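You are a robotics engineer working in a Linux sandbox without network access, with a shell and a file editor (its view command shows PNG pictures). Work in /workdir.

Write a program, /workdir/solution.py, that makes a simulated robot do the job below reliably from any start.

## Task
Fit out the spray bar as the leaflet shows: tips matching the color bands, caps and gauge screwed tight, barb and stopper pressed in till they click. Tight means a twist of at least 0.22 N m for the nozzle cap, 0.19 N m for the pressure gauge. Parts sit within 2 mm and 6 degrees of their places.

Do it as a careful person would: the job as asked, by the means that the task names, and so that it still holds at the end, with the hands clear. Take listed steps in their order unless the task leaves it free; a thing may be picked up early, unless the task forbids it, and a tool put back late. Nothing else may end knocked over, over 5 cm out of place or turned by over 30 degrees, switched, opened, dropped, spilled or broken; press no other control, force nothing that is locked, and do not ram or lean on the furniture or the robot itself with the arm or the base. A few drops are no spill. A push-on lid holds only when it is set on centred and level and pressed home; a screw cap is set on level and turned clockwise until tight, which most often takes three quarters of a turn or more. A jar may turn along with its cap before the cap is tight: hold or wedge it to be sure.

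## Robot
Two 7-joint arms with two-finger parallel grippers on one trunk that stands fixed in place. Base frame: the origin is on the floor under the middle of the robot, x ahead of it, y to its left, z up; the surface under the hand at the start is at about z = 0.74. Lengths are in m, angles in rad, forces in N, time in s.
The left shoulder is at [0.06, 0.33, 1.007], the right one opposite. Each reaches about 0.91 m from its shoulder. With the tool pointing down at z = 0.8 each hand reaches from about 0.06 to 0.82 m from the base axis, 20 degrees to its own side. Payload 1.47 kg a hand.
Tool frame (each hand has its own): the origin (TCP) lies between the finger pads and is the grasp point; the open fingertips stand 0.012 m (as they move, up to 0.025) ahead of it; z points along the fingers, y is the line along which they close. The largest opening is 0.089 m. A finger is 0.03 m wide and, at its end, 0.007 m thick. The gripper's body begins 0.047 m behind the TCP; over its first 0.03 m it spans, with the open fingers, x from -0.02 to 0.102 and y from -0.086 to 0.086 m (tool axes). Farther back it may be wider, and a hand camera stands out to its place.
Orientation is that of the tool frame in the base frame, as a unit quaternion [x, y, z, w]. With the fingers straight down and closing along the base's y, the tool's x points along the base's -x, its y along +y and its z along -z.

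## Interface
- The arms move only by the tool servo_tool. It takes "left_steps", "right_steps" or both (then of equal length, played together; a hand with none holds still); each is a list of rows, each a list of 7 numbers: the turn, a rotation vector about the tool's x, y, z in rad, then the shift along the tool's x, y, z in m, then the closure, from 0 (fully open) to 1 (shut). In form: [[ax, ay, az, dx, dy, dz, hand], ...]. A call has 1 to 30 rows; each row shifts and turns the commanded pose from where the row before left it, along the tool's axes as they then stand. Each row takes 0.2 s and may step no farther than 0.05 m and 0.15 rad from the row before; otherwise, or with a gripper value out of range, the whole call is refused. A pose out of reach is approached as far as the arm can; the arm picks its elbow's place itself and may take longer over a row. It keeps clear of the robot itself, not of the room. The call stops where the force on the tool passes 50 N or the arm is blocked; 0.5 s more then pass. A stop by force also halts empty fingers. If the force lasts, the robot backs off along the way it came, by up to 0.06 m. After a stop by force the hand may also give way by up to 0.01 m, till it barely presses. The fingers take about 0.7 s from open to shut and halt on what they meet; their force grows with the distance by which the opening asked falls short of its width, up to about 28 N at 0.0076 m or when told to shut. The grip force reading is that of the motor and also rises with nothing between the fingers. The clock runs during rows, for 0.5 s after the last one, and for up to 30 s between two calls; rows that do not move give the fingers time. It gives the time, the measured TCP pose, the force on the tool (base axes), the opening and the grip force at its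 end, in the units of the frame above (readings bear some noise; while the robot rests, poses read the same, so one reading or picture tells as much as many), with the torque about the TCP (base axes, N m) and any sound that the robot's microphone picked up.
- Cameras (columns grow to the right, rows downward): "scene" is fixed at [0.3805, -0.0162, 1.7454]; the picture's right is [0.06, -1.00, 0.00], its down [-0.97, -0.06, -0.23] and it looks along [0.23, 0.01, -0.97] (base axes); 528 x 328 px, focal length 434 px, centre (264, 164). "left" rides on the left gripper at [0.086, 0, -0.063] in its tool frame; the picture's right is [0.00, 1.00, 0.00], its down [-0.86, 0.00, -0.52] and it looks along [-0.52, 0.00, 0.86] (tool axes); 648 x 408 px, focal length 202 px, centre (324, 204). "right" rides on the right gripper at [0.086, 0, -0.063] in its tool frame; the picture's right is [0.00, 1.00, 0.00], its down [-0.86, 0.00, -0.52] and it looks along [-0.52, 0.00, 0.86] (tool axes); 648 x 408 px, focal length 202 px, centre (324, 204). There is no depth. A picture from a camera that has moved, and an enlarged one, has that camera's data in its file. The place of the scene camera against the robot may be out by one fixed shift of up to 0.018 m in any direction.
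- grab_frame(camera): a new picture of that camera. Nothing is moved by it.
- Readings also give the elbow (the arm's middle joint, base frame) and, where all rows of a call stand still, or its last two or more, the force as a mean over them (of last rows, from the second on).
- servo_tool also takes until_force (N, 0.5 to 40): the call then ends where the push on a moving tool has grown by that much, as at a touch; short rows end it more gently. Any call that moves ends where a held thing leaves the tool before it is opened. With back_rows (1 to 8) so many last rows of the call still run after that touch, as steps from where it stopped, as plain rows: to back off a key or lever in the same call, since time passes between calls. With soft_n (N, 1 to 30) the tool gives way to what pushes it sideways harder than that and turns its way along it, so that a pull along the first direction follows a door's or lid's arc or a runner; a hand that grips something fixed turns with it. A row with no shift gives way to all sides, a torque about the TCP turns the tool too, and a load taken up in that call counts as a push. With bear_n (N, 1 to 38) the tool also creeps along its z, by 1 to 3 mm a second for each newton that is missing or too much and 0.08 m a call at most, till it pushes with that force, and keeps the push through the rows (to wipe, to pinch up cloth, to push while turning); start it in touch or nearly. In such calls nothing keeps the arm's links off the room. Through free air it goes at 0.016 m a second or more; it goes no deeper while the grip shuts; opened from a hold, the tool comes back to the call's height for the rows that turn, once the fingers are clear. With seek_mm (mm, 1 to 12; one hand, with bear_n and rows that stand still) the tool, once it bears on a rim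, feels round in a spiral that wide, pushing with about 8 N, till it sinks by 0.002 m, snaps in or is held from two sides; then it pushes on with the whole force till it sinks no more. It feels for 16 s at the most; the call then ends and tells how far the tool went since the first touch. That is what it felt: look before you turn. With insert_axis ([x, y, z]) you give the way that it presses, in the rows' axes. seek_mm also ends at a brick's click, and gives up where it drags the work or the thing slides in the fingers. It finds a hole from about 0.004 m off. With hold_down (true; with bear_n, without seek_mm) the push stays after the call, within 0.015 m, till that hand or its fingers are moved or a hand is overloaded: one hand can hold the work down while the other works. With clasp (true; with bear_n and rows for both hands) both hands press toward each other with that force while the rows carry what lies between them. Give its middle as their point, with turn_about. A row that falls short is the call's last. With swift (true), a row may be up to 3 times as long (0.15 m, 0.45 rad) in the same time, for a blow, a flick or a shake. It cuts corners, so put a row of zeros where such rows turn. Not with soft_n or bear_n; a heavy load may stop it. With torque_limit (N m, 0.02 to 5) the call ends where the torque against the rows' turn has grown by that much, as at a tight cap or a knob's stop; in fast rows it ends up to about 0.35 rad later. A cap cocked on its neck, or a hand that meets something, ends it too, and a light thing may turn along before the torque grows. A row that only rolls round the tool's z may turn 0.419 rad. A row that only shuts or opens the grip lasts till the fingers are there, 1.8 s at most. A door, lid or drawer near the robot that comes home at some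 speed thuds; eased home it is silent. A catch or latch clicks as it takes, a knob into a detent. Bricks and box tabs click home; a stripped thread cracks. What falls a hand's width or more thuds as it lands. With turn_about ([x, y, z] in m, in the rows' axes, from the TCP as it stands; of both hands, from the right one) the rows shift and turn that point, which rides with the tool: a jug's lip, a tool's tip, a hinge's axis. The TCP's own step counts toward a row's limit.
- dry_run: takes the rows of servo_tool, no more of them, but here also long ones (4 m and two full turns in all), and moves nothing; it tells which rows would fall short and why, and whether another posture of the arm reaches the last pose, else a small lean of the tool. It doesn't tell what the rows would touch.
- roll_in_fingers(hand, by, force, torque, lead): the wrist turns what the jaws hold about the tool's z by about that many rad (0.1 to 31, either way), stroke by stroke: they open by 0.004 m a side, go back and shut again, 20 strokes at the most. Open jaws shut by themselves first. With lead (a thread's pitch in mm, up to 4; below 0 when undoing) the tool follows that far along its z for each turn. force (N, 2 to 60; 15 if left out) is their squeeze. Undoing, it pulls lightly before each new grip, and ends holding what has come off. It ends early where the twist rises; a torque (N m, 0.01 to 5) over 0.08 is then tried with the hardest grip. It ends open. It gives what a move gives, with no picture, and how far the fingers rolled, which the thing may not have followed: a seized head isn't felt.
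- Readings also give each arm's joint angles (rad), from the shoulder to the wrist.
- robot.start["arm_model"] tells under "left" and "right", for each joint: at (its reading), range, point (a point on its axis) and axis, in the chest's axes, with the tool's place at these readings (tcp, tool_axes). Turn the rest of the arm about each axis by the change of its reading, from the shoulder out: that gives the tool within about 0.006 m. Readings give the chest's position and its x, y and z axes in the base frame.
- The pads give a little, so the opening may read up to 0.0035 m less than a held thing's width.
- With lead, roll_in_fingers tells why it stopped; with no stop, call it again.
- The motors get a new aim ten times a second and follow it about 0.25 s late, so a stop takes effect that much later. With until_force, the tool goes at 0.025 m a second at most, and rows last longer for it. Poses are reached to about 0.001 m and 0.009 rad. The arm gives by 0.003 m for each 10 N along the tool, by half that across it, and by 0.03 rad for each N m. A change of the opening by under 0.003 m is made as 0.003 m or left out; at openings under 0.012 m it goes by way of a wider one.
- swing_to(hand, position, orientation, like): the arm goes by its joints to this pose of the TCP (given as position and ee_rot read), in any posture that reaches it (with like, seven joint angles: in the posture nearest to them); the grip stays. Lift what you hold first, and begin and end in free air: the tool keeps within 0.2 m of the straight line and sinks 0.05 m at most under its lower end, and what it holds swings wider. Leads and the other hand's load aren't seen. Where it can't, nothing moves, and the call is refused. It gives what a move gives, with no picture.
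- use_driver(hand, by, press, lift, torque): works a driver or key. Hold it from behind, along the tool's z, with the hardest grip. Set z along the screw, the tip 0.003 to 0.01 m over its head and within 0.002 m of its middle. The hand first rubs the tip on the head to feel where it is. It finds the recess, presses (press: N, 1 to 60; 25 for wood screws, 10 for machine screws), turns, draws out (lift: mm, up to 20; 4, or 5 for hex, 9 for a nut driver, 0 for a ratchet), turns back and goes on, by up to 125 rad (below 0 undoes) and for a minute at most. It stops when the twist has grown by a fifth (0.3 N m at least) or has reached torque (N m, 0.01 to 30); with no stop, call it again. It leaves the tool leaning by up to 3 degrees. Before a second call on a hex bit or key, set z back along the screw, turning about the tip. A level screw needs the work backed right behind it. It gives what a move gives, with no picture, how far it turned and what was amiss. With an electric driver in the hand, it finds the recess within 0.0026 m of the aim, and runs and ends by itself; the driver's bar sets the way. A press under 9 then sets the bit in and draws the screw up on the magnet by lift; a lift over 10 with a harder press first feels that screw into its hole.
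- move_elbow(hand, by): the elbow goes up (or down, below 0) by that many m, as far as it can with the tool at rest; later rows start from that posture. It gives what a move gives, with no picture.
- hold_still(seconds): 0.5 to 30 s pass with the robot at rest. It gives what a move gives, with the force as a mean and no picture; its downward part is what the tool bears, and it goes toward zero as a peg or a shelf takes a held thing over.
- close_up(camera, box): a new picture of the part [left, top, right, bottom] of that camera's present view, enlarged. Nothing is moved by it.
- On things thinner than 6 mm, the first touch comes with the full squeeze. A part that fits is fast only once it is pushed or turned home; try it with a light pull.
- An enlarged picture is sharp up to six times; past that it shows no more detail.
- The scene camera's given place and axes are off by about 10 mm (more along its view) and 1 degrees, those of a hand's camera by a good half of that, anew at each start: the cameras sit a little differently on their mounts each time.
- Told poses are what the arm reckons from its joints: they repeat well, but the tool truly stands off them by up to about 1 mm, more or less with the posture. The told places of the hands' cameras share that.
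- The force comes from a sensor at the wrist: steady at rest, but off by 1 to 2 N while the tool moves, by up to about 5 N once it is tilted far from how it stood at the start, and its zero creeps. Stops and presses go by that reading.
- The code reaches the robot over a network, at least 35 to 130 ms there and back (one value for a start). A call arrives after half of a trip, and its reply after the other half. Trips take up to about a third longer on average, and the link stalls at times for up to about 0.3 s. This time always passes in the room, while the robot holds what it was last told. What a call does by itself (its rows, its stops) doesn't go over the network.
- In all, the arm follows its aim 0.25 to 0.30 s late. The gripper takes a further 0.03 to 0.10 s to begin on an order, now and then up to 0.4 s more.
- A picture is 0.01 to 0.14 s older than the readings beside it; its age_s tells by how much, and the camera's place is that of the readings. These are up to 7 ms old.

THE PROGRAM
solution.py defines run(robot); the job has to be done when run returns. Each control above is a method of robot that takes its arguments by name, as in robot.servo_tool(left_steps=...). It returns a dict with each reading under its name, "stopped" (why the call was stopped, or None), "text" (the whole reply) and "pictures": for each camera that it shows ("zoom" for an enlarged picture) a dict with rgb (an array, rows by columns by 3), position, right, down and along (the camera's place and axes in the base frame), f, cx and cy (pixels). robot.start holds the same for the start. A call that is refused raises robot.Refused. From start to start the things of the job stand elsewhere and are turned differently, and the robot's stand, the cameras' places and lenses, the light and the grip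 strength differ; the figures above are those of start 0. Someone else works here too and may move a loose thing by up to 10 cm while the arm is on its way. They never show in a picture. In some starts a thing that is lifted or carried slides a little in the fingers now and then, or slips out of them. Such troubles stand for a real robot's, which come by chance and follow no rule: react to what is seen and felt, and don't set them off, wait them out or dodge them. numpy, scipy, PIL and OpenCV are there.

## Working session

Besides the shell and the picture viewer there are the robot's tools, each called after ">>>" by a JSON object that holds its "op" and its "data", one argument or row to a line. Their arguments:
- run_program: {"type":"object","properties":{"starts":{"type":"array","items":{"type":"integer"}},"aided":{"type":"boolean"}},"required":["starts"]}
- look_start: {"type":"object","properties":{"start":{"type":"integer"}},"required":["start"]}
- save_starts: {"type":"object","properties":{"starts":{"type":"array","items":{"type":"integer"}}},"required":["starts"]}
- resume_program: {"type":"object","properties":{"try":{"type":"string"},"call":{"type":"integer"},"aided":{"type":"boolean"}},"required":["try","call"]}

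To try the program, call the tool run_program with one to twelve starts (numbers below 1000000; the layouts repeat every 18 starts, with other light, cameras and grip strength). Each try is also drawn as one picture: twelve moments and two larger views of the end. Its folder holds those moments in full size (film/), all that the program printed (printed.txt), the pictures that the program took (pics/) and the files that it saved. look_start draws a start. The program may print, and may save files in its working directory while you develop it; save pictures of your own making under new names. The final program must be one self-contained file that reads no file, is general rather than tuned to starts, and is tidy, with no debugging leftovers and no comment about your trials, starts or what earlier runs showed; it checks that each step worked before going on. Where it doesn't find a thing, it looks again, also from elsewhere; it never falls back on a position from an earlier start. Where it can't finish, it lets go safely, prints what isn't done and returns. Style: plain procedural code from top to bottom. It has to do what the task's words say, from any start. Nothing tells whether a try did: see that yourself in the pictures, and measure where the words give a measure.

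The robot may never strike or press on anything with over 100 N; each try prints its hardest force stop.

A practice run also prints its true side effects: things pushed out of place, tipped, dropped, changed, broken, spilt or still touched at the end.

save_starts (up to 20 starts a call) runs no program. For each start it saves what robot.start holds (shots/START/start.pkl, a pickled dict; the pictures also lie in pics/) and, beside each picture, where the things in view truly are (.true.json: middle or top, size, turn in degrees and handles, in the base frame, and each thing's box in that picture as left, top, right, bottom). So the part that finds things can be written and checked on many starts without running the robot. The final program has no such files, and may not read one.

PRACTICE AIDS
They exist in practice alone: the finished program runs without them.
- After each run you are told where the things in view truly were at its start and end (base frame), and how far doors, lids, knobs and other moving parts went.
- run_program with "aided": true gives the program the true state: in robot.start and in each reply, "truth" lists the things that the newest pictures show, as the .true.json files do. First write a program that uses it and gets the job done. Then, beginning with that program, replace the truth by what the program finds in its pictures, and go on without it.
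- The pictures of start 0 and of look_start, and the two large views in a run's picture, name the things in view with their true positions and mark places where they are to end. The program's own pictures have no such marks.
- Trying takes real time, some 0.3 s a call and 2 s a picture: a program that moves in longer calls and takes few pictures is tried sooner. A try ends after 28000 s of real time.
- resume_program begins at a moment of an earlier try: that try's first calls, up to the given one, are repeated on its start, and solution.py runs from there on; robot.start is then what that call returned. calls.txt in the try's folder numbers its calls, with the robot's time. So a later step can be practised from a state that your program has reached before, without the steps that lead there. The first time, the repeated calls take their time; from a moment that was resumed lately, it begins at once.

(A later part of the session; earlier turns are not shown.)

```bash
cd /workdir && cat dev/src/c_plan.py dev/src/d_look.py
```

```text
# ---------------------------------------------------------------- choosing how to take and place a part

# Per kind, in mm: how deep its foot ends under the port's rim, and how far over its foot the fingers
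# must stay to let it in.
SEATS = {"strainer": (33.3, 17), "gasket": (6.7, -1), "tip": (2.7, 5.5), "cap": (12.5, 1), "gauge": (10, 16),
         "barb": (14, 15), "stopper": (13, 7)}
# Per kind: the tilts at which it may be let go on the table, each with the tilt that it then takes.
RELEASES = {"strainer": ((0, 0), (83, 83)), "gasket": ((0, 0), (30, 0)), "tip": ((0, 0), (28, 0), (101, 101)),
            "cap": ((0, 0), (35, 0), (90, 90)), "gauge": ((0, 0), (50, 50)), "barb": ((0, 0), (97, 97)),
            "stopper": ((0, 0), (90, 90))}
SCREWED = ("cap", "gauge")
JAW_ROOM = 6 * MM
MARGINS = (0, 2, 4, 7)
HEADINGS = np.arange(-180, 180, 10) * DEG


def seat_of(kind):
    return np.array(SEATS[kind.split()[-1]]) * MM


def grips_for(kind):
    """The sound ways to hold a kind of part between the pads.

    Each has the tool's lean while the part is upright, the part's foot in the tool frame, the width
    held, how well the pads cover it, and the height of the fingers' lowest corner over the foot.
    """
    known = world.setdefault("grips", {})
    if kind not in known:
        pieces = [(np.abs(piece[:, 0]).max(), piece[:, 2].min(), piece[:, 2].max())
                  for piece in KINDS[kind][1] + KINDS[kind][2]]
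        grid = np.meshgrid(np.arange(-180, 180, 5) * DEG, np.arange(-28, 29, 2) * MM, np.arange(-45.5, 50) * MM)
        lean, ahead, lowest = (values.reshape(-1, 1) for values in grid)
        high = lowest + finger_drop(lean, fingertip(2 * radius_of(kind)))
        width, cover, tip = np.zeros((3, len(lean)))

        def depth(s, h, end):
            x, z = (s - ahead) * np.cos(lean) + (h - high) * np.sin(lean), (s - ahead) * np.sin(lean) - (h - high) * np.cos(lean)
            return np.minimum(0.015 - np.abs(x), np.minimum(end - 0.001 - z, z - end + 0.037))

        for radius, bottom, top in sorted(pieces, key=lambda piece: (piece[0], piece[2] - piece[1])):
            end = fingertip(2 * radius)
            section = np.meshgrid(np.linspace(-radius, radius, 7), (bottom, top))
            touched = (depth(section[0].ravel(), section[1].ravel(), end) > -1.5 * MM).any(1)
            held = np.clip(depth(0, np.linspace(bottom, top, 7)[1:-1], end) / min(3 * MM, 0.3 * (top - bottom) + 1e-9), 0, 1).mean(1)
            touched |= held > 0
            width[touched], tip[touched] = 2 * radius, end
            cover[touched] = held[touched] * (top - bottom > 2.5 * MM)
        lean, ahead, high = lean[:, 0], ahead[:, 0], high[:, 0]
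        foot = np.column_stack([-ahead * np.cos(lean) - high * np.sin(lean), 0 * lean, high * np.cos(lean) - ahead * np.sin(lean)])
        grips = {"lean": lean, "foot": foot, "width": width, "cover": cover, "tip": tip, "ahead": ahead,
                 "lowest": high - finger_drop(lean, tip)}
        known[kind] = {name: values[cover > 0.2] for name, values in grips.items()}
    return known[kind]


def finger_drop(lean, tip):
    """How far the fingers' lowest corner lies under the TCP."""
    return (tip - 0.5 * MM) * np.cos(lean) + 15.5 * MM * np.abs(np.sin(lean))


def skin(piece, spacing):
    """Points all over a box."""
    low, high = piece.min(0), piece.max(0)
    points = np.stack(np.meshgrid(*[np.linspace(a, b, int((b - a) / spacing) + 2) for a, b in zip(low, high)]), -1).reshape(-1, 3)
    return points[(np.isclose(points, low) | np.isclose(points, high)).any(1)]


def gripper_points(width):
    """Points on the fingers, shut on that width and opened, and points on the rest of the hand."""
    known = world.setdefault("skins", {})
    if width not in known:
        opened = gripper_pieces(width + JAW_ROOM)
        known[width] = (np.concatenate([skin(piece, 0.004) for piece in opened[:4] + gripper_pieces(width)[:2]]),
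                        np.concatenate([skin(piece, 0.012) for piece in opened[4:]]))
    return known[width]


def obstacles(without):
    """The pieces of all that stands on the table, but for one loose part or one port's neck."""
    things = [thing for thing in world["racks"] + world["parts"] if thing is not without]
    pieces = [piece for thing in things for piece in solid(thing)]
    pieces += [piece for peg in pegs() if without is None or across(peg["foot"], without["foot"]) > 3 * MM for piece in placed(peg, PEG)]
    fitted = [piece for piece in fitted_pieces()
              if without is None or "holds" not in without or across(piece.mean(0), without["foot"]) > 0.01 or piece[:, 2].max() < TABLE + 0.05]
    return pieces + fitted + world["leaflet"]


def height_maps(centre, pieces):
    """Heights around a place in cells of 1 mm, once for each of the margins."""
    corner = centre[:2] - 0.35
    heights = np.full((700, 700), TABLE, np.float32)
    for piece in sorted(pieces, key=lambda piece: piece[:, 2].max()):
        cells = np.round((piece[:, 1::-1] - corner[::-1]) / MM).astype(np.int32)
        cv2.fillConvexPoly(heights, cv2.convexHull(cells), float(piece[:, 2].max()))
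    discs = [cv2.getStructuringElement(cv2.MORPH_ELLIPSE, (2 * margin + 1,) * 2) for margin in MARGINS]
    return corner, [cv2.dilate(heights, disc) for disc in discs]


def room_under(maps, margin, points):
    """For each set of points, the least height by which they clear what is under them."""
    corner, layers = maps
    cells = np.clip(np.round((points[..., :2] - corner) / MM).astype(int), 0, 699)
    return (points[..., 2] - layers[margin][cells[..., 0], cells[..., 1]]).min(-1)


def stances(thing):
    """The headings from which a thing can be held, each with the difference from its upright lean."""
    axis = thing["axes"][:, 2]
    tilt, heading = np.arccos(np.clip(axis[2], -1, 1)), np.arctan2(axis[1], axis[0])
    if abs(axis[2]) > 0.995:
        return HEADINGS, np.full(len(HEADINGS), -tilt)
    return np.array([heading, heading + np.pi]), np.array([-tilt, tilt])


def can_stand(thing, grips, floor):
    """Which grips leave the tool at a workable lean with the fingers over the floor."""
    good = np.zeros(len(grips["lean"]), bool)
    for offset in set(stances(thing)[1]):
        lean = wrap(grips["lean"] + offset)
        height = thing["foot"][2] - grips["foot"][:, 0] * np.sin(lean) + grips["foot"][:, 2] * np.cos(lean)
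        good |= (lean > -38 * DEG) & (lean < 68 * DEG) & (height - finger_drop(lean, grips["tip"]) > floor + 0.3 * MM)
    return good


def pose_costs(places, headings, leans, width, maps):
    """For each hand, what speaks against gripping something that wide in each of these tool poses."""
    axes = np.array([tool_axes(heading, lean) for heading, lean in zip(headings, leans)])
    fingers, body = (places[:, None] + points @ axes.transpose(0, 2, 1) for points in gripper_points(width))
    tight = [room_under(maps, margin, fingers) < 0.2 * MM for margin in range(4)]
    cost = (np.select(tight, [1e3, 5.0, 2.0, 0.7], 0.0) + np.interp(room_under(maps, 3, body), (0.002, 0.003, 0.012), (3, 1.5, 0))
            + 1e3 * ((room_under(maps, 2, body) < 0.002) | (leans < -38 * DEG) | (leans > 68 * DEG)))
    costs = {}
    for hand in SIDE:
        under_wrist = wrist_places(hand, places, axes)[:, None] + np.r_[RING[::3] * 0.04 - UP * 0.05, [-UP * 0.065]]
        askew = np.abs(wrap(headings - outward(hand, places.mean(0))))
        costs[hand] = (cost + np.interp(stretch(hand, places, axes), (0.22, 0.24, 0.33, 0.4, 0.6, 0.637, 0.638), (1e3, 3, 1.2, 0, 0, 1.5, 1e3))
                       + 1e3 * (room_under(maps, 3, under_wrist) < 0.008)
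                       + 0.5 * askew + 2.0 * np.maximum(leans, 0) * np.sin(np.minimum(askew, np.pi / 2)) ** 2 * (leans > 0.6))
        for place, heading, lean in arms[hand]["failed"]:
            costs[hand] += 2.0 * ((np.linalg.norm(places - place, axis=1) < 0.02)
                                  & (np.abs(wrap(headings - heading)) + np.abs(leans - lean) < 16 * DEG))
    return costs


def stance_costs(thing, grip, maps):
    """The tool poses that hold a thing with that grip, and their costs."""
    headings, offsets = stances(thing)
    leans = wrap(grip["lean"] + offsets)
    places = thing["foot"] - np.array([tool_axes(heading, lean) for heading, lean in zip(headings, leans)]) @ grip["foot"]
    return list(zip(places, headings, leans)), pose_costs(places, headings, leans, grip["width"], maps)


def stroke_around(costs, best):
    """How many heading steps are free on either side of the best one, up to 60 degrees."""
    return [next(step for step in range(1, 8) if step == 7 or costs[(best + way * step) % len(costs)] > 5) - 1 for way in (1, -1)]


def plan_move(part, goal, port=None, hands=tuple(SIDE)):
    """The best hand, grip and tool poses to bring a part to a goal pose, or None."""
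    kind = part["kind"]
    grips = grips_for(kind)
    depth, least = seat_of(kind)
    usable = can_stand(part, grips, floor_at(middle(part))) & can_stand(goal, grips, TABLE)
    base = 4 * (1 - grips["cover"]) + np.abs(grips["ahead"]) / 0.03
    if port:
        usable &= (grips["lowest"] >= least) & (grips["lean"] > -1 * DEG)
        base = base + np.abs(grips["lean"] - 32 * DEG) / (20 * DEG) + (grips["lowest"] - least) / 0.02 * (kind not in ("strainer", "gasket"))
        base = base + np.maximum(0, least + 0.003 - grips["lowest"]) / 0.003 * (kind == "strainer")
    else:
        base = base + np.abs(wrap(grips["lean"] + stances(part)[1][0])) / (90 * DEG)
    here, there = height_maps(part["foot"], obstacles(part)), height_maps(goal["foot"], obstacles(port or part))
    best, tried = {"cost": 15.0}, set()
    for index in np.flatnonzero(usable)[np.argsort(base[usable])]:
        grip = {name: values[index] for name, values in grips.items()}
        alike = (grip["lean"], round(grip["ahead"] / (0.004 if grip["cover"] > 0.6 else 0.002)), round(grip["lowest"] / 0.003))
        if base[index] >= best["cost"] or len(tried) > 900:
            break
        if alike in tried:
            continue
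        tried.add(alike)
        picks, pick_costs = stance_costs(part, grip, here)
        if min(pick_costs[hand].min() for hand in hands) + base[index] >= best["cost"]:
            continue
        sunk = 0 if not port else depth if kind in SCREWED else min(depth, grip["lowest"] - 0.001)
        puts, put_costs = stance_costs(dict(goal, foot=goal["foot"] - UP * sunk), grip, there)
        for hand in hands:
            pick, put = pick_costs[hand].argmin(), put_costs[hand].argmin()
            cost = base[index] + pick_costs[hand][pick] + put_costs[hand][put] + 0.5 * (hand != world["at work"])
            stroke = stroke_around(put_costs[hand], put) if port and kind in SCREWED else (6, 6)
            cost += np.interp(sum(stroke), (3, 4, 10), (1e3, 2, 0))
            if cost < best["cost"]:
                best = {"cost": cost, "hand": hand, "grip": grip, "pick": picks[pick], "put": puts[put],
                        "stroke": (puts[put][1] + stroke[0] * 10 * DEG, puts[put][1] - stroke[1] * 10 * DEG)}
    return best if "hand" in best else None


def plan_fitting(part, port):
    return plan_move(part, {"kind": part["kind"], "foot": port["foot"], "axes": np.eye(3)}, port)


def free_spots():
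    """Three places on the bare table that both hands reach easily, the best first."""
    corner, layers = height_maps(np.array([0.5, 0.0]), obstacles(None))
    room = cv2.distanceTransform((layers[0] < TABLE + MM).astype(np.uint8), cv2.DIST_L2, 5) * MM
    spots = []
    for spot in np.mgrid[0.44:0.63:0.01, -0.26:0.27:0.01].reshape(2, -1).T:
        row, column = ((spot - corner) / MM).astype(int)
        spots.append((min(room[row, column], 0.08) - 0.15 * across(spot, (0.53, 0)), spot))
    kept = []
    for _, spot in sorted(spots, key=lambda entry: -entry[0]):
        if len(kept) < 3 and all(across(spot, other) > 0.08 for other in kept):
            kept.append(spot)
    return kept


def rests_at(spot, kind):
    """Poses in which a part can be let go on a spot of the table, each with the pose in which it comes to rest."""
    for tilts in RELEASES[kind.split()[-1]]:
        for heading in np.array([0, 35, -35, 180, 145, -145]) * DEG if tilts[0] else (0,):
            poses = [resting(kind, tilt * DEG, heading, TABLE) for tilt in tilts]
            yield [dict(pose, foot=pose["foot"] + np.r_[spot - middle(pose)[:2], 0]) for pose in poses]


def plan_relay(part, port):
    """The best move to a free spot from which the part can be brought to its port, or None."""
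    plans = []
    for spot in free_spots():
        for release, rest in rests_at(spot, part["kind"]):
            first = plan_move(part, release)
            if first:
                second = plan_fitting(rest, port)
                further = 15 + 5 * (abs(rest["axes"][2, 2] - part["axes"][2, 2]) < 0.1)
                plans.append(dict(first, rest=rest, cost=first["cost"] + (second["cost"] if second else further)))
                if plans[-1]["cost"] < 4:
                    return plans[-1]
        if any(plan["cost"] < 8 for plan in plans):
            break
    return min(plans, key=lambda plan: plan["cost"], default=None)


def plan_tamping(port, top):
    """The hand and the pose that put the edge of the shut fingertips on a port's middle, that high over its rim."""
    headings, leans = (values.ravel() for values in np.meshgrid(HEADINGS[9:28], np.arange(30, 61, 5) * DEG))
    edge = (-14.5 * MM, 0, fingertip(0) - MM)
    places = port["foot"] + UP * top - np.array([tool_axes(*turn) @ edge for turn in zip(headings, leans)])
    costs = pose_costs(places, headings, leans, 0.0, height_maps(port["foot"], obstacles(port)))
    for hand in SIDE:
        costs[hand] += (leans - 30 * DEG) / (20 * DEG) + (hand != world["at work"]) + 0.6 * np.abs(wrap(headings - aim(world["at work"])[1]))
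    hand = min(SIDE, key=lambda hand: costs[hand].min())
    best = costs[hand].argmin()
    return hand, (places[best], headings[best], leans[best])


def plan_pinch(part):
    """For a crowded part: any hold across its middle by which it can be carried to a free spot, or None."""
    centre, points, floor = middle(part), np.concatenate(solid(part)), floor_at(middle(part))
    here, spot = height_maps(centre, obstacles(part)), np.r_[free_spots()[0], centre[2] + TABLE - floor]
    grid = np.meshgrid(np.arange(-30, 61, 5) * DEG, np.arange(-12, 13, 3) * MM, np.arange(2, 21, 3) * MM)
    leans, sideways, back = (values.ravel() for values in grid)
    best = {"cost": 14.0}
    for heading in np.arange(-90, 91, 10) * DEG:
        spread = (points - centre) @ level(heading + np.pi / 2)
        width = round(np.ptp(spread), 3)
        tip = fingertip(width)
        pinched = centre + level(heading + np.pi / 2) * (spread.max() + spread.min()) / 2
        places = pinched - np.array([tool_axes(heading, lean) @ (x, 0, tip - z) for lean, x, z in zip(leans, sideways, back)])
        over = places[:, 2] - finger_drop(leans, tip) > floor + 0.5 * MM
        if not over.any():
            continue
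        edge = np.minimum(0.015 - np.abs(sideways), back)[over]
        costs = pose_costs(places[over], np.full(over.sum(), heading), leans[over], width, here)
        for hand in SIDE:
            cost = costs[hand] + np.interp(edge, (0.002, 0.008), (4, 0)) + np.abs(leans[over]) + width / 0.04
            if cost.min() < best["cost"]:
                index = np.flatnonzero(over)[cost.argmin()]
                best = {"cost": cost.min(), "hand": hand, "pick": (places[index], heading, leans[index]),
                        "grip": {"width": width, "tip": tip, "loose": True}}
    if "hand" not in best:
        return None
    turn = np.clip(wrap(2 * (outward(best["hand"], spot) - stances(part)[0][0])) / 2, -1.2, 1.2) * (len(stances(part)[0]) == 2)
    put = orbit((best["pick"][0] + spot - centre, *best["pick"][1:]), spot, turn)
    spin = Rotation.from_rotvec(UP * turn).as_matrix()
    return dict(best, put=put, rest=dict(part, foot=spot + spin @ (part["foot"] - centre), axes=spin @ part["axes"]))


# ---------------------------------------------------------------- looking around

SURVEYS = ((0, 0), (-0.06, 0.07), (0.04, -0.08))


def put_to_work(hand):
    """One hand works at a time; the other waits at its side of the table."""
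    if world["at work"] != hand:
        park(OTHER[hand])
        world["at work"] = hand
    for lean in (31 * DEG, 40 * DEG, 22 * DEG):
        if arms[hand]["calibrated"]:
            return
        travel(hand, (np.array([0.5 + lean / 10, 0.42 * SIDE[hand], 1.02]), 0.0, lean))
        arms[hand]["calibrated"] = calibrate(hand)


def look_down(hand, spot, height, heading, zoom, shift=(0, 0)):
    """A picture of a spot of the table from that high over it, or over a place beside it."""
    put_to_work(hand)
    eye = np.r_[spot[:2] + shift, TABLE + height]
    for lean in (14 * DEG, 22 * DEG, 30 * DEG):
        axes = tool_axes(heading, lean)
        pose = (eye - axes @ CAMERA_PLACE, heading, lean)
        if stretch(hand, pose[0], axes) < 0.63:
            break
    travel(hand, within_reach(hand, pose))
    return view_of(hand, np.r_[spot[:2], TABLE], zoom)


def survey(shift):
    """Pictures of the whole table."""
    spots = {"left": [(0.46, 0.3), (0.74, 0.3)], "right": [(0.46, -0.3), (0.74, -0.3), (0.74, 0.0), (0.46, 0.0)]}
    return [look_down(hand, np.array(spot), 0.38, 0.0, 1.7, shift)
            for hand in (world["at work"], OTHER[world["at work"]]) for spot in spots[hand]]


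def take_in_the_table():
    """Find the leaflet, the racks, the bar and the loose parts."""
    for shift in SURVEYS:
        views = survey(shift)
        stands = find_stands(views)
        if stands:
            front = look_down(world["at work"], stands[0], 0.3, 0.0, 1.7, (-0.2, shift[1]))
            found = find_ports(views + [front], *stands)
            world.update(leaflet=find_leaflet(views), racks=[])
            world["racks"] = find_racks(views)
            if found:
                world["bar"], world["ports"] = found
                world["parts"] = find_parts(views + [front])
                if pegs():
                    return
    if "bar" not in world:
        raise Trouble("the bar and its colour bands were not found")


def look_again(shift, spot):
    """Find the racks and the loose parts anew, with one more view of a spot."""
    views = [look_down(world["at work"], spot, 0.27, outward(world["at work"], spot), 1.7, shift)] + survey(shift)
    racks = find_racks(views)
    world["racks"] = racks + [rack for rack in world["racks"] if rack["kind"] not in [new["kind"] for new in racks]]
    world["parts"] = find_parts(views)


def look_closely(hand, part):
    """Bring what is known of a part and its neighbours up to date, by two views from close by."""
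    spot = middle(part)
    aside = np.array([-0.05 * (spot[0] < world["bar"]["foot"][0]), 0.07 * SIDE[hand]])
    views = [look_down(hand, spot, 0.25, outward(hand, spot), 2.3, shift) for shift in (aside, (0, 0))]
    seen = [dict(new, close=across(middle(new), spot) < 0.1 and in_plain_sight(views[1], new) or overlap(new, part))
            for new in find_parts(views)]
    world["parts"] = seen + [old for old in world["parts"] if old is not part and not in_plain_sight(views[1], old)
                             and not any(overlap(old, new) for new in seen)]
    note("close", [(new["kind"], round(new["agreed"], 2)) for new in seen if across(middle(new), spot) < 0.015])
```

```bash
cd /workdir && cat dev/src/e_job.py
```

```text
# ---------------------------------------------------------------- taking and carrying

def in_the_hand(hand):
    """The held part's pose in the room."""
    (place, axes), held = tool_pose(hand), arms[hand]["held"]
    return {"kind": held["kind"], "foot": place + axes @ held["foot"], "axes": axes @ held["axes"]}


def against_the_hand(hand, part):
    """A part's pose in the tool frame."""
    place, axes = tool_pose(hand)
    return {"kind": part["kind"], "foot": (part["foot"] - place) @ axes, "axes": axes.T @ part["axes"]}


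def holding(hand):
    held = arms[hand]["held"]
    return held is not None and held["width"] - 2.2 * MM < opening(hand) < held["width"] + 4 * MM


def jaw_gap(hand):
    return round(opening(hand) if arms[hand]["held"] else FULL_OPEN * (1 - arms[hand]["closure"]), 3)


def load(hand):
    """The pieces of the held part in the tool frame."""
    return solid(arms[hand]["held"]) if arms[hand]["held"] else []


def clear_heights(hand, poses, margin, room):
    """For each pose, the height of the tool at which the hand and its load clear what stands under them."""
    points = np.concatenate(list(gripper_points(jaw_gap(hand))) + load(hand))
    maps = height_maps((poses[0][0] + poses[-1][0]) / 2, obstacles(None))
    return np.array([place[2] + room - room_under(maps, margin, place + points @ tool_axes(heading, lean).T)
                     for place, heading, lean in poses])


def in_the_clear(hand, start, end):
    """Both poses, raised to one height at which the hand and its load clear all between them."""
    height = max(start[0][2], end[0][2], *clear_heights(hand, [start] + leg(start, end, 0.008), 2, 4 * MM))
    return [raised(pose, height - pose[0][2]) for pose in (start, end)]


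def skim(hand, end):
    """Move over to a pose, or to the place above it, as low as is safe; returns whether the tool got there."""
    poses = [aim(hand)] + [within_reach(hand, step) for step in leg(aim(hand), end, 0.018, 0.08)[:-1]] + [end]
    least = [TABLE + 0.03 + finger_drop(lean, 0.025) for _, _, lean in poses]
    heights = maximum_filter1d(np.maximum(least, clear_heights(hand, poses, 3, 0.012)), 5)
    heights[[0, -1]] = np.maximum(heights[[0, -1]], (poses[0][0][2], end[0][2]))
    apart = np.abs(np.subtract.outer(range(len(poses)), range(len(poses))))
    heights = (heights - 0.02 * apart).max(1)
    return go_along(hand, [raised(pose, height - pose[0][2]) for pose, height in zip(poses, heights)])


def stand_back(hand, pose, target, size):
    """The pose drawn back so that the camera sees a target past the fingers, from as straight above as it can."""
    place, heading, lean = pose
    axes, ahead = tool_axes(heading, lean), level(heading)
    eye, near = place + axes @ CAMERA_PLACE, place + np.concatenate(gripper_pieces(jaw_gap(hand))[:2] + load(hand)) @ axes.T
    drop = eye[2] - target[2]
    shadows = eye + (near - eye) * drop / np.maximum(0.02, eye[2] - near[:, 2:])
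    wanted = max((shadows @ ahead).max() + size, eye @ ahead - drop * np.tan(max(0, 6 * DEG - lean)))
    return within_reach(hand, (place - ahead * min(0.1, wanted - target @ ahead), heading, lean))


def come_down(hand, pose):
    """Go to a pose in free air, the last part straight down and ready for a touch; loads are carried low."""
    low = arms[hand]["held"] or across(aim(hand)[0], pose[0]) < 0.12
    if not (low and skim(hand, unwound(hand, pose))):
        travel(hand, pose)
    if lower_to(hand, pose[0][2], 6.0, 0):
        raise Trouble("the %s hand met something on its way down" % hand)


def grasp(part, plan):
    """Look at a part once more from close by, and shut the fingers on it as planned."""
    hand, grip, kind = plan["hand"], plan["grip"], part["kind"]
    arms[hand]["closure"] = 1 - (grip["width"] + JAW_ROOM) / FULL_OPEN
    pick = unwound(hand, plan["pick"])
    corner, size = pick[0][2] - finger_drop(pick[2], grip["tip"]), np.ptp(np.concatenate(solid(part))[:, :2], axis=0).max()
    above = raised(pick, max(0.02, TABLE + 0.045 - corner))
    lookout = stand_back(hand, (*above[:2], max(above[2], -10 * DEG)), middle(part), size / 2 + 4 * MM)
    lookout, above = in_the_clear(hand, lookout, above)
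    come_down(hand, lookout)
    seen = fit(view_of(hand, middle(part), 3 if size > 0.025 else 4.5), part, ON_A_FLOOR, (4, 2, 1, 0.6))
    note("hover", kind, (middle(seen) - middle(part)) / MM, seen["match"])
    if seen["match"] < 0.3 or across(middle(seen), middle(part)) > 5 * MM:
        raise Trouble("the %s is not where it was seen" % kind)
    turn = wrap(stances(seen)[0][0] - stances(part)[0][0])
    pick = orbit((pick[0] + seen["foot"] - part["foot"], *pick[1:]), seen["foot"], turn)
    settle(hand, raised(pick, above[0][2] - pick[0][2]), 0.6 * MM, 3)
    on_the_floor = corner < floor_at(middle(part)) + MM and kind == "gasket"
    touched = lower_to(hand, pick[0][2] - 4 * MM * on_the_floor, 4.0, 4 * MM + 4 * MM * on_the_floor)
    note("down", touched, (tool_pose(hand)[0] - pick[0]) / MM, reading(hand, "wrist_force"))
    if touched and tool_pose(hand)[0][2] > pick[0][2] + 2 * MM:
        raise Trouble("the fingers met something beside the " + kind)
    if not touched and not on_the_floor:
        settle(hand, pick, 0.7 * MM, 3)
    width = set_jaws(hand, grip["width"] - 4.5 * MM if kind == "gasket" else 0)
    note("shut", width / MM, reading(hand, "grasp_force"), reading(hand, "wrist_force"))
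    if not (0.4 * grip["width"] if "loose" in grip else grip["width"] - 2.5 * MM) < width < grip["width"] + 2.5 * MM:
        raise Trouble("the jaws did not shut on the " + kind)
    held = against_the_hand(hand, seen)
    if "loose" not in grip:
        axis = unit(held["axes"][:, 2] * (1, 0, 1))
        held.update(foot=held["foot"] * (1, 0, 1), axes=np.column_stack([np.cross((0, 1, 0), axis), (0, 1, 0), axis]))
    arms[hand]["held"] = dict(held, width=width)


def pick_up(part, plan):
    """Grip a part and lift it; a stance that fails is shunned from then on."""
    hand = plan["hand"]
    put_to_work(hand)
    try:
        grasp(part, plan)
        world["parts"] = [other for other in world["parts"] if other is not part]
        glide(hand, raised(aim(hand), 0.02), stride=0.005)
        if not holding(hand):
            raise Trouble("the %s did not come up with the fingers" % part["kind"])
    except Trouble:
        arms[hand]["failed"].append(plan["pick"])
        part["close"] = False
        raise


def see_held(hand):
    """Measure how the part lies in the fingers; its height and tilt change only if it has clearly slid."""
    part, (_, heading, _) = in_the_hand(hand), aim(hand)
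    size = radius_of(part["kind"])
    view = view_of(hand, middle(part), 2.5 if size > 0.0125 else 3.5 if size > 0.01 else 5)
    sideways = level(heading + np.pi / 2)
    flat = [shift(level(heading), 0.004), shift(sideways, 0.002)]
    still = fit(view, part, flat, (3, 1.5, 0.8, 0.4))
    slid = fit(view, part, flat + [shift(UP, 0.005), twist(sideways, 8 * DEG)], (5, 3, 1.5, 0.8, 0.4))
    tilt = (slid["axes"][:, 2] - part["axes"][:, 2]) @ level(heading)
    note("held", part["kind"], ((still["foot"] - part["foot"]) @ tool_axes(heading, 0) / MM)[:2], still["match"], "slid", (slid["foot"] - part["foot"]) @ tool_axes(heading, 0) * (1, 1, -1) / MM, np.degrees(tilt), slid["match"], opening(hand) / MM)
    clearly = abs(slid["foot"][2] - part["foot"][2]) > 4.5 * MM or abs(tilt) > 8 * DEG
    seen = slid if clearly and slid["match"] > still["match"] + 0.1 else still
    if not holding(hand):
        raise Trouble("the %s has slipped out" % part["kind"])
    if seen["match"] > 0.4:
        arms[hand]["held"].update(against_the_hand(hand, seen))
    return seen["match"] > 0.4


def upright_over(hand, foot, heading):
    """The tool pose that holds the part upright with its foot at that place."""
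    held = arms[hand]["held"]
    lean = np.arctan2(held["axes"][0, 2], -held["axes"][2, 2])
    return foot - tool_axes(heading, lean) @ held["foot"], heading, lean


def let_go(hand):
    set_jaws(hand, min(FULL_OPEN, opening(hand) + JAW_ROOM))
    arms[hand]["held"] = None
    glide(hand, raised(aim(hand), 0.03), stride=0.008)


def set_down(hand, rest, put):
    """Leave the held part on the table, to be looked at anew."""
    come_down(hand, raised(put, 0.025))
    if rest["axes"][2, 2] > 0.99 and rest["kind"] in ("strainer", "gauge", "barb", "stopper") and put[2] > -15 * DEG:
        see_held(hand)
        glide(hand, upright_over(hand, in_the_hand(hand)["foot"], aim(hand)[1]))
    lower_to(hand, aim(hand)[0][2] - (np.concatenate(solid(in_the_hand(hand)))[:, 2].min() - TABLE) - 6 * MM, 3.0, 12 * MM)
    note("set", (in_the_hand(hand)["foot"] - rest["foot"]) / MM, reading(hand, "wrist_force"))
    world["parts"].append(dict(rest, agreed=1.0, close=False))
    let_go(hand)


# ---------------------------------------------------------------- putting parts into ports

def see_port(view, port):
    """Find a port's bore, darker or more coloured than its rim, or the tip in it; the known bar is moved to match."""
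    rim = covered(view, placed(port, [drum(0, 0, 13)])) & ~covered(view, placed(port, [drum(0, 0, 9.5)]))
    off = tones(view) - np.median(tones(view)[rim], 0)
    view["bore"] = view["bore", ] = (np.hypot(off[..., 0], off[..., 1]) - off[..., 2] - 0.05) / 0.5
    mark = port["holds"][2] if len(port["holds"]) > 2 else port
    tries = [fit(view, dict(mark, foot=mark["foot"] + start), ON_A_FLOOR[:2], (2.5, 1.5, 0.8, 0.4))
             for start in np.r_[RING[:1] * 0, RING[::6] * 2.5 * MM]]
    seen = max(tries, key=lambda seen: seen["match"])
    moved = seen["foot"] - mark["foot"]
    note("port", mark["kind"], (moved / MM)[:2], seen["match"])
    if seen["match"] > 0.45:
        for thing in [world["bar"]] + world["ports"] + [part for other in world["ports"] for part in other["holds"]]:
            thing["foot"] = thing["foot"] + moved


def present(hand, port, heading):
    """Hold the part next to its port, measure both from the one pose, and bring it over the port."""
    over = UP * (0.022 if arms[hand]["held"]["kind"] == "cap" else 0.008)
    pose = unwound(hand, upright_over(hand, port["foot"] + over, heading))
    lookout, above = in_the_clear(hand, stand_back(hand, pose, port["foot"], 14 * MM), pose)
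    come_down(hand, lookout)
    if not see_held(hand) and port["kind"] == "nozzle":
        raise Trouble("the %s sits askew in the fingers" % arms[hand]["held"]["kind"])
    see_port(view_of(hand, port["foot"], 6), port)
    pose = upright_over(hand, port["foot"] + over, aim(hand)[1])
    if abs(pose[2] - lookout[2]) > 12 * DEG:
        raise Trouble("the %s has turned in the fingers" % arms[hand]["held"]["kind"])
    glide(hand, raised(pose, max(0, above[0][2] - pose[0][2])))
    settle(hand, pose)


def depth_in(hand, port):
    return port["foot"][2] - in_the_hand(hand)["foot"][2]


def finger_room(hand, port):
    """How far the fingers' lowest corner is over a port's rim."""
    return tool_pose(hand)[0][2] - finger_drop(aim(hand)[2], fingertip(opening(hand))) - port["foot"][2]


def feed(hand, port, enough, depth, force):
    """Lower the held part into the port; where it stops short of deep enough, press and then feel round for the way in."""
    start, kind = aim(hand), arms[hand]["held"]["kind"]
    for offset in np.r_[RING[:1] * 0, RING[::12] * 3 * MM]:
        if offset.any():
            glide(hand, raised(aim(hand), 3 * MM))
            settle(hand, (np.r_[(start[0] + offset)[:2], aim(hand)[0][2]], *start[1:]), 0.6 * MM, 1)
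        touched = lower_to(hand, aim(hand)[0][2] - depth + depth_in(hand, port), 4.0, depth + 4 * MM)
        note("feed", offset[:2] / MM, touched, depth_in(hand, port) / MM, finger_room(hand, port) / MM, (in_the_hand(hand)["foot"] - port["foot"])[:2] / MM, reading(hand, "wrist_force"))
        for attempt in range(4):
            before = depth_in(hand, port)
            if not holding(hand):
                raise Trouble("the %s has slipped out" % kind)
            if before > enough:
                return
            press(hand, force, 1.4, **({"seek_mm": 4} if attempt else {}))
            note("sought", depth_in(hand, port) / MM, finger_room(hand, port) / MM, (in_the_hand(hand)["foot"] - port["foot"])[:2] / MM)
            if attempt and depth_in(hand, port) < min(enough, before + MM):
                break
    raise Trouble("the %s does not go into its port" % kind)


def put_in(hand, port):
    """Put the held part into its port as far as the fingers allow, and let it go."""
    kind = arms[hand]["held"]["kind"]
    depth, room = seat_of(kind)[0], finger_room(hand, port) + depth_in(hand, port)
    if kind == "strainer":
        feed(hand, port, min(15 * MM, room - 3 * MM), min(depth, room) - 1.5 * MM, 8.0)
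    elif kind == "gasket":
        feed(hand, port, room - 2.5 * MM, room + 3 * MM, 8.0)
    elif port["kind"] == "nozzle":
        feed(hand, port, depth - 0.9 * MM, depth + 4 * MM, 12.0)
    else:
        feed(hand, port, 5 * MM, depth, 10.0)
    let_go(hand)


def seated(port, kind):
    return {"kind": kind, "foot": port["foot"] - UP * seat_of(kind)[0], "axes": np.eye(3)}


def top_of(kind):
    """How far a seated part stands over its port's rim."""
    return max(piece[:, 2].max() for piece in KINDS[kind][1] + KINDS[kind][2]) - seat_of(kind)[0]


def look_into(port, kind):
    """The part as a look from straight above shows it upright in its port, or None."""
    top = port["foot"] + UP * max(0, top_of(kind))
    hand, pose = plan_tamping(port, top[2] - port["foot"][2] + 0.018)
    put_to_work(hand)
    arms[hand]["closure"] = 0.75
    come_down(hand, in_the_clear(hand, stand_back(hand, pose, top, radius_of(kind) + 4 * MM), pose)[0])
    view, part = view_of(hand, top, 6 if radius_of(kind) < 0.015 else 4), seated(port, kind)
    seen = fit(view, part, [shift((1, 0, 0), 0.002), shift((0, 1, 0), 0.002), shift(UP, 0.002)], (3, 2, 1, 0.6, 0.4))
    note("sits", kind, (seen["foot"] - part["foot"]) / MM, seen["match"])
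    return seen if seen["match"] > 0.4 and across(seen["foot"], part["foot"]) < 3 * MM else None


def tamp(port, kind, force, aside=0.0):
    """Press on a part in its port with the edge of the shut fingertips; returns how far over its seat it stays."""
    hand, pose = plan_tamping(port, top_of(kind))
    put_to_work(hand)
    pose = unwound(hand, (pose[0] + level(pose[1]) * aside, *pose[1:]))
    above = raised(pose, 0.012 - min(0, top_of(kind)))
    come_down(hand, above)
    set_jaws(hand, 0)
    settle(hand, above, 0.6 * MM, 2)
    lower_to(hand, pose[0][2] - 3 * MM, 4.0, 10 * MM)
    first = tool_pose(hand)[0][2] - pose[0][2]
    over = press(hand, force, 2.4, soft_n=3.0) - pose[0][2]
    note("tamp", first / MM, over / MM, (tool_pose(hand)[0] - pose[0])[:2] / MM, np.degrees(pose[1:]), world["heard"])
    glide(hand, raised(aim(hand), 0.015))
    return over


def press_home(port, kind):
    """Seat a gasket, or press the barb or the stopper till it clicks."""
    for force, aside in ((25.0, 0), (38.0, 0), (38.0, 2.5 * MM), (38.0, -2.5 * MM)):
        over = tamp(port, kind, force, aside)
        if "snap" in world["heard"] or kind == "gasket" and over < 1.2 * MM:
            return
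    raise Trouble("the %s does not go home" % kind)


# ---------------------------------------------------------------- screwing

PITCH = 1.45 * MM / (2 * np.pi)
# Per kind: the twist to reach, in N m, and the least turn after which it may come.
THREADS = {"cap": (0.33, 250 * DEG), "gauge": (0.3, 800 * DEG)}


def twist_on(hand, port):
    """The torque about a port's axis that the wrist reads, counterclockwise from above."""
    lever = tool_pose(hand)[0] - port["foot"]
    return (reading(hand, "wrist_torque") + np.cross(lever, reading(hand, "wrist_force")))[2]


def as_measured(hand):
    """The pose in which the tool stands, and so the one in which it pushes least."""
    place, axes = tool_pose(hand)
    return place, aim(hand)[1] + wrap(np.arctan2(axes[0, 1], -axes[1, 1]) - aim(hand)[1]), aim(hand)[2]


def turn_clockwise(hand, port, angle, press):
    """Swing the tool about a port's axis, following the thread; returns whether the twist rose on the way."""
    start = raised(as_measured(hand), -press)
    turns = -np.linspace(0, angle, int(angle / 0.1) + 2)[1:]
    poses = [raised(orbit(start, port["foot"], turn), turn * PITCH) for turn in turns]
    return any(follow(hand, poses[first:first + 7], free=False, torque_limit=0.2) for first in range(0, len(poses), 7))


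def pull_tight(hand, port, wanted):
    """Turn on in small steps while the twist rises, till it is the wanted one; returns whether it got there."""
    slack, twists = twist_on(hand, port), []
    for step in range(14):
        follow(hand, [orbit(aim(hand), port["foot"], -2 * DEG)] * 2, free=False)
        twist = twist_on(hand, port) - slack
        twists.append(twist)
        if twist > wanted or step > 1 and twist < 0.08:
            break
    note("pull", np.array(twists) * 100)
    return twist > wanted


def regrip(hand, port, home, heading, turned):
    """Swing the open jaws round the part to that heading and shut them again."""
    pose = raised(orbit(home, port["foot"], heading - home[1]), -turned * PITCH)
    turns = np.linspace(aim(hand)[1] - heading, 0, int(abs(aim(hand)[1] - heading) / 0.12) + 2)[1:]
    follow(hand, [orbit(pose, port["foot"], turn) for turn in turns])
    settle(hand, pose, MM, 1)
    set_jaws(hand, 0)
    if not holding(hand):
        raise Trouble("the %s is no longer on its port" % arms[hand]["held"]["kind"])


def unscrew(hand, port, home, stroke, turned):
    """Turn a part back off its thread; ends holding it."""
    while turned > -0.5:
        set_jaws(hand, arms[hand]["held"]["width"] + 9 * MM)
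        regrip(hand, port, home, stroke[1], max(0, turned))
        start, turns = as_measured(hand), np.linspace(0, stroke[0] - stroke[1], 24)[1:]
        follow(hand, [raised(orbit(start, port["foot"], turn), turn * PITCH) for turn in turns], free=False)
        turned -= turns[-1]


def screw_in(hand, port, plan):
    """Set the held cap or gauge on its thread and turn it clockwise, stroke by stroke, till it is tight."""
    kind, width = arms[hand]["held"]["kind"], arms[hand]["held"]["width"]
    wanted, least_turn = THREADS[kind]
    feed(hand, port, 6 * MM if kind == "cap" else 4 * MM, seat_of(kind)[0] + MM, 10.0)
    home, turned = aim(hand), 0.0
    stroke = np.array(plan["stroke"]) + home[1] - plan["put"][1]
    while turned < least_turn + 4 * np.pi:
        start, tight = aim(hand)[1], False
        while not tight and aim(hand)[1] > stroke[1] + 5 * DEG:
            if turn_clockwise(hand, port, aim(hand)[1] - stroke[1], 2.5 * MM * (turned < np.pi)):
                tight = pull_tight(hand, port, wanted)
        turned += start - aim(hand)[1]
        loaded = twist_on(hand, port)
        force = reading(hand, "wrist_force")
        set_jaws(hand, width + 9 * MM)
        note("turn", np.degrees(turned), (tool_pose(hand)[0] - home[0])[2] / MM, depth_in(hand, port) / MM, force, loaded - twist_on(hand, port), tight, world["heard"])
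        if tight and loaded - twist_on(hand, port) > 0.85 * wanted:
            if turned > least_turn:
                return let_go(hand)
            unscrew(hand, port, home, stroke, turned)
            raise Trouble("the %s was cocked on its thread" % kind)
        regrip(hand, port, home, stroke[0], turned)
    raise Trouble("the %s does not get tight" % kind)


# ---------------------------------------------------------------- the job

def best_plan(kind, port):
    """The known part of that kind that is best taken next, and the plan to fit it or to move it to a better place."""
    wanted = sum(1 for other_kind, other in steps() if other_kind == kind and not is_fitted(kind, other))
    parts = sorted((part for part in world["parts"] if part["kind"] == kind), key=lambda part: -part["agreed"])[:wanted]
    parts.sort(key=lambda part: (middle(part) - port["foot"]) @ (port["foot"] - world["ports"][6]["foot"]), reverse=True)
    choices = []
    for part in parts:
        choices.append((part, plan_fitting(part, port) or {"cost": np.inf}))
        if choices[-1][1]["cost"] < 4:
            break
    part, plan = min(choices, key=lambda choice: choice[1]["cost"], default=(None, None))
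    if part is None or not part.get("close") or plan["cost"] < 4:
        return part, plan
    for part, _ in sorted(choices, key=lambda choice: choice[0] is not part):
        relay = plan_relay(part, port) or plan_pinch(part)
        if relay and relay["cost"] + 0.5 < plan["cost"]:
            return part, relay
        if "hand" in plan:
            break
    return part, plan


def choose(kind, port):
    """A closely seen part of that kind with its plan; looks over the table again if none is known."""
    for shift in SURVEYS:
        for _ in range(8):
            part, plan = best_plan(kind, port)
            if part is None:
                break
            if part.get("close"):
                if "hand" not in plan:
                    raise Trouble("no way was found to take the " + kind)
                return part, plan
            look_closely(plan.get("hand", "left" if middle(part)[1] > 0 else "right"), part)
        look_again(shift, port["foot"])
    raise Trouble("no %s was found" % kind)


def make_safe():
    """After a mishap: put down what the hand still holds, or else open it and raise it; returns whether it held."""
    hand = world["at work"]
    take_stock(hand)
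    if not holding(hand):
        let_go(hand)
        return False
    try:
        glide(hand, raised(aim(hand), 0.02), stride=0.005)
        part, spot = in_the_hand(hand), free_spots()[0]
        move = np.r_[spot - middle(part)[:2], TABLE - np.concatenate(solid(part))[:, 2].min()]
        heading = outward(hand, np.r_[spot, 0])
        put = orbit((aim(hand)[0] + move, *aim(hand)[1:]), np.r_[spot, 0], heading - aim(hand)[1])
        set_down(hand, dict(part, foot=part["foot"] + move), put)
    except Trouble:
        take_stock(hand)
        let_go(hand)
        return False
    return True


def steps():
    """The kinds of part with their ports, in the leaflet's order."""
    inlet, gauge_port, *nozzles, flush_port = world["ports"]
    return ([("strainer", port) for port in nozzles] + [("gasket", port) for port in nozzles]
            + [(port["band"] + " tip", port) for port in nozzles] + [("cap", port) for port in nozzles]
            + [("gauge", gauge_port), ("barb", inlet), ("stopper", flush_port)])


def is_fitted(kind, port):
    return any(part["kind"] == kind for part in port["holds"])


def bring(kind, port):
    """Take a part of that kind to its port, by way of the table where one grip will not do, and put it in."""
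    for _ in range(5):
        part, plan = choose(kind, port)
        hand = plan["hand"]
        note("PLAN", kind, middle(part)[:2] / MM, round(np.degrees(np.arccos(part["axes"][2, 2]))), "relay" * ("rest" in plan), hand, plan["cost"], np.degrees([plan["pick"][1], plan["pick"][2], plan["put"][1], plan["put"][2]]), plan["grip"].get("lowest", 0) / MM, plan["grip"].get("ahead", 0) / MM, plan["grip"].get("cover", 0.0))
        pick_up(part, plan)
        if "rest" not in plan:
            present(hand, port, plan["put"][1])
            world["heard"] = ""
            return screw_in(hand, port, plan) if kind in SCREWED else put_in(hand, port)
        set_down(hand, plan["rest"], unwound(hand, plan["put"]))
    raise Trouble("the %s cannot be brought into a good pose" % kind)


def fit_part(kind, port):
    """Fit one part and check it; after a mishap, see first whether it has ended up in its port."""
    fallen_in = False
    for _ in range(6):
        try:
            if not fallen_in:
                bring(kind, port)
            port["holds"].append(seated(port, kind))
            if kind not in SCREWED and not look_into(port, kind):
                raise Trouble("the %s does not sit in its port" % kind)
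            if kind in ("gasket", "barb", "stopper"):
                press_home(port, kind)
            return
        except Trouble as trouble:
            note("TROUBLE", trouble, tool_pose(world["at work"])[0])
            port["holds"] = [part for part in port["holds"] if part["kind"] != kind]
            spot = tool_pose(world["at work"])[0]
            if not make_safe():
                seen = across(spot, port["foot"]) < 0.08 and look_into(port, kind)
                fallen_in = bool(seen) and kind not in SCREWED
                if not seen:
                    look_again(SURVEYS[0], spot)
                elif not fallen_in:
                    world["parts"].append(dict(seen, foot=port["foot"] - UP * 7 * MM, agreed=2.0, close=True))
    raise Trouble("the %s could not be fitted" % kind)


def begin(robot):
    world.update({"robot": robot, "readings": robot.start, "at work": None, "heard": ""})
    for hand in SIDE:
        lens = robot.start["pictures"][hand]
        arms[hand] = {"aim": (None, -np.pi * SIDE[hand], 0.0), "closure": 0.0, "held": None, "failed": [],
                      "eye": CAMERA_PLACE, "eye_axes": CAMERA_AXES, "calibrated": False,
                      "lens": {"f": lens["f"], "centre": np.array([lens["cx"], lens["cy"]]), "size": np.array(lens["rgb"].shape[1::-1])}}
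        take_stock(hand)
    put_to_work("left")
    take_in_the_table()


def do_the_job():
    for kind, port in steps():
        if not is_fitted(kind, port):
            checkpoint(tag=kind)
            fit_part(kind, port)


def run(robot):
    try:
        begin(robot)
        do_the_job()
    except Trouble as trouble:
        print("Stopped:", trouble)
    for hand in SIDE:
        park(hand)
```

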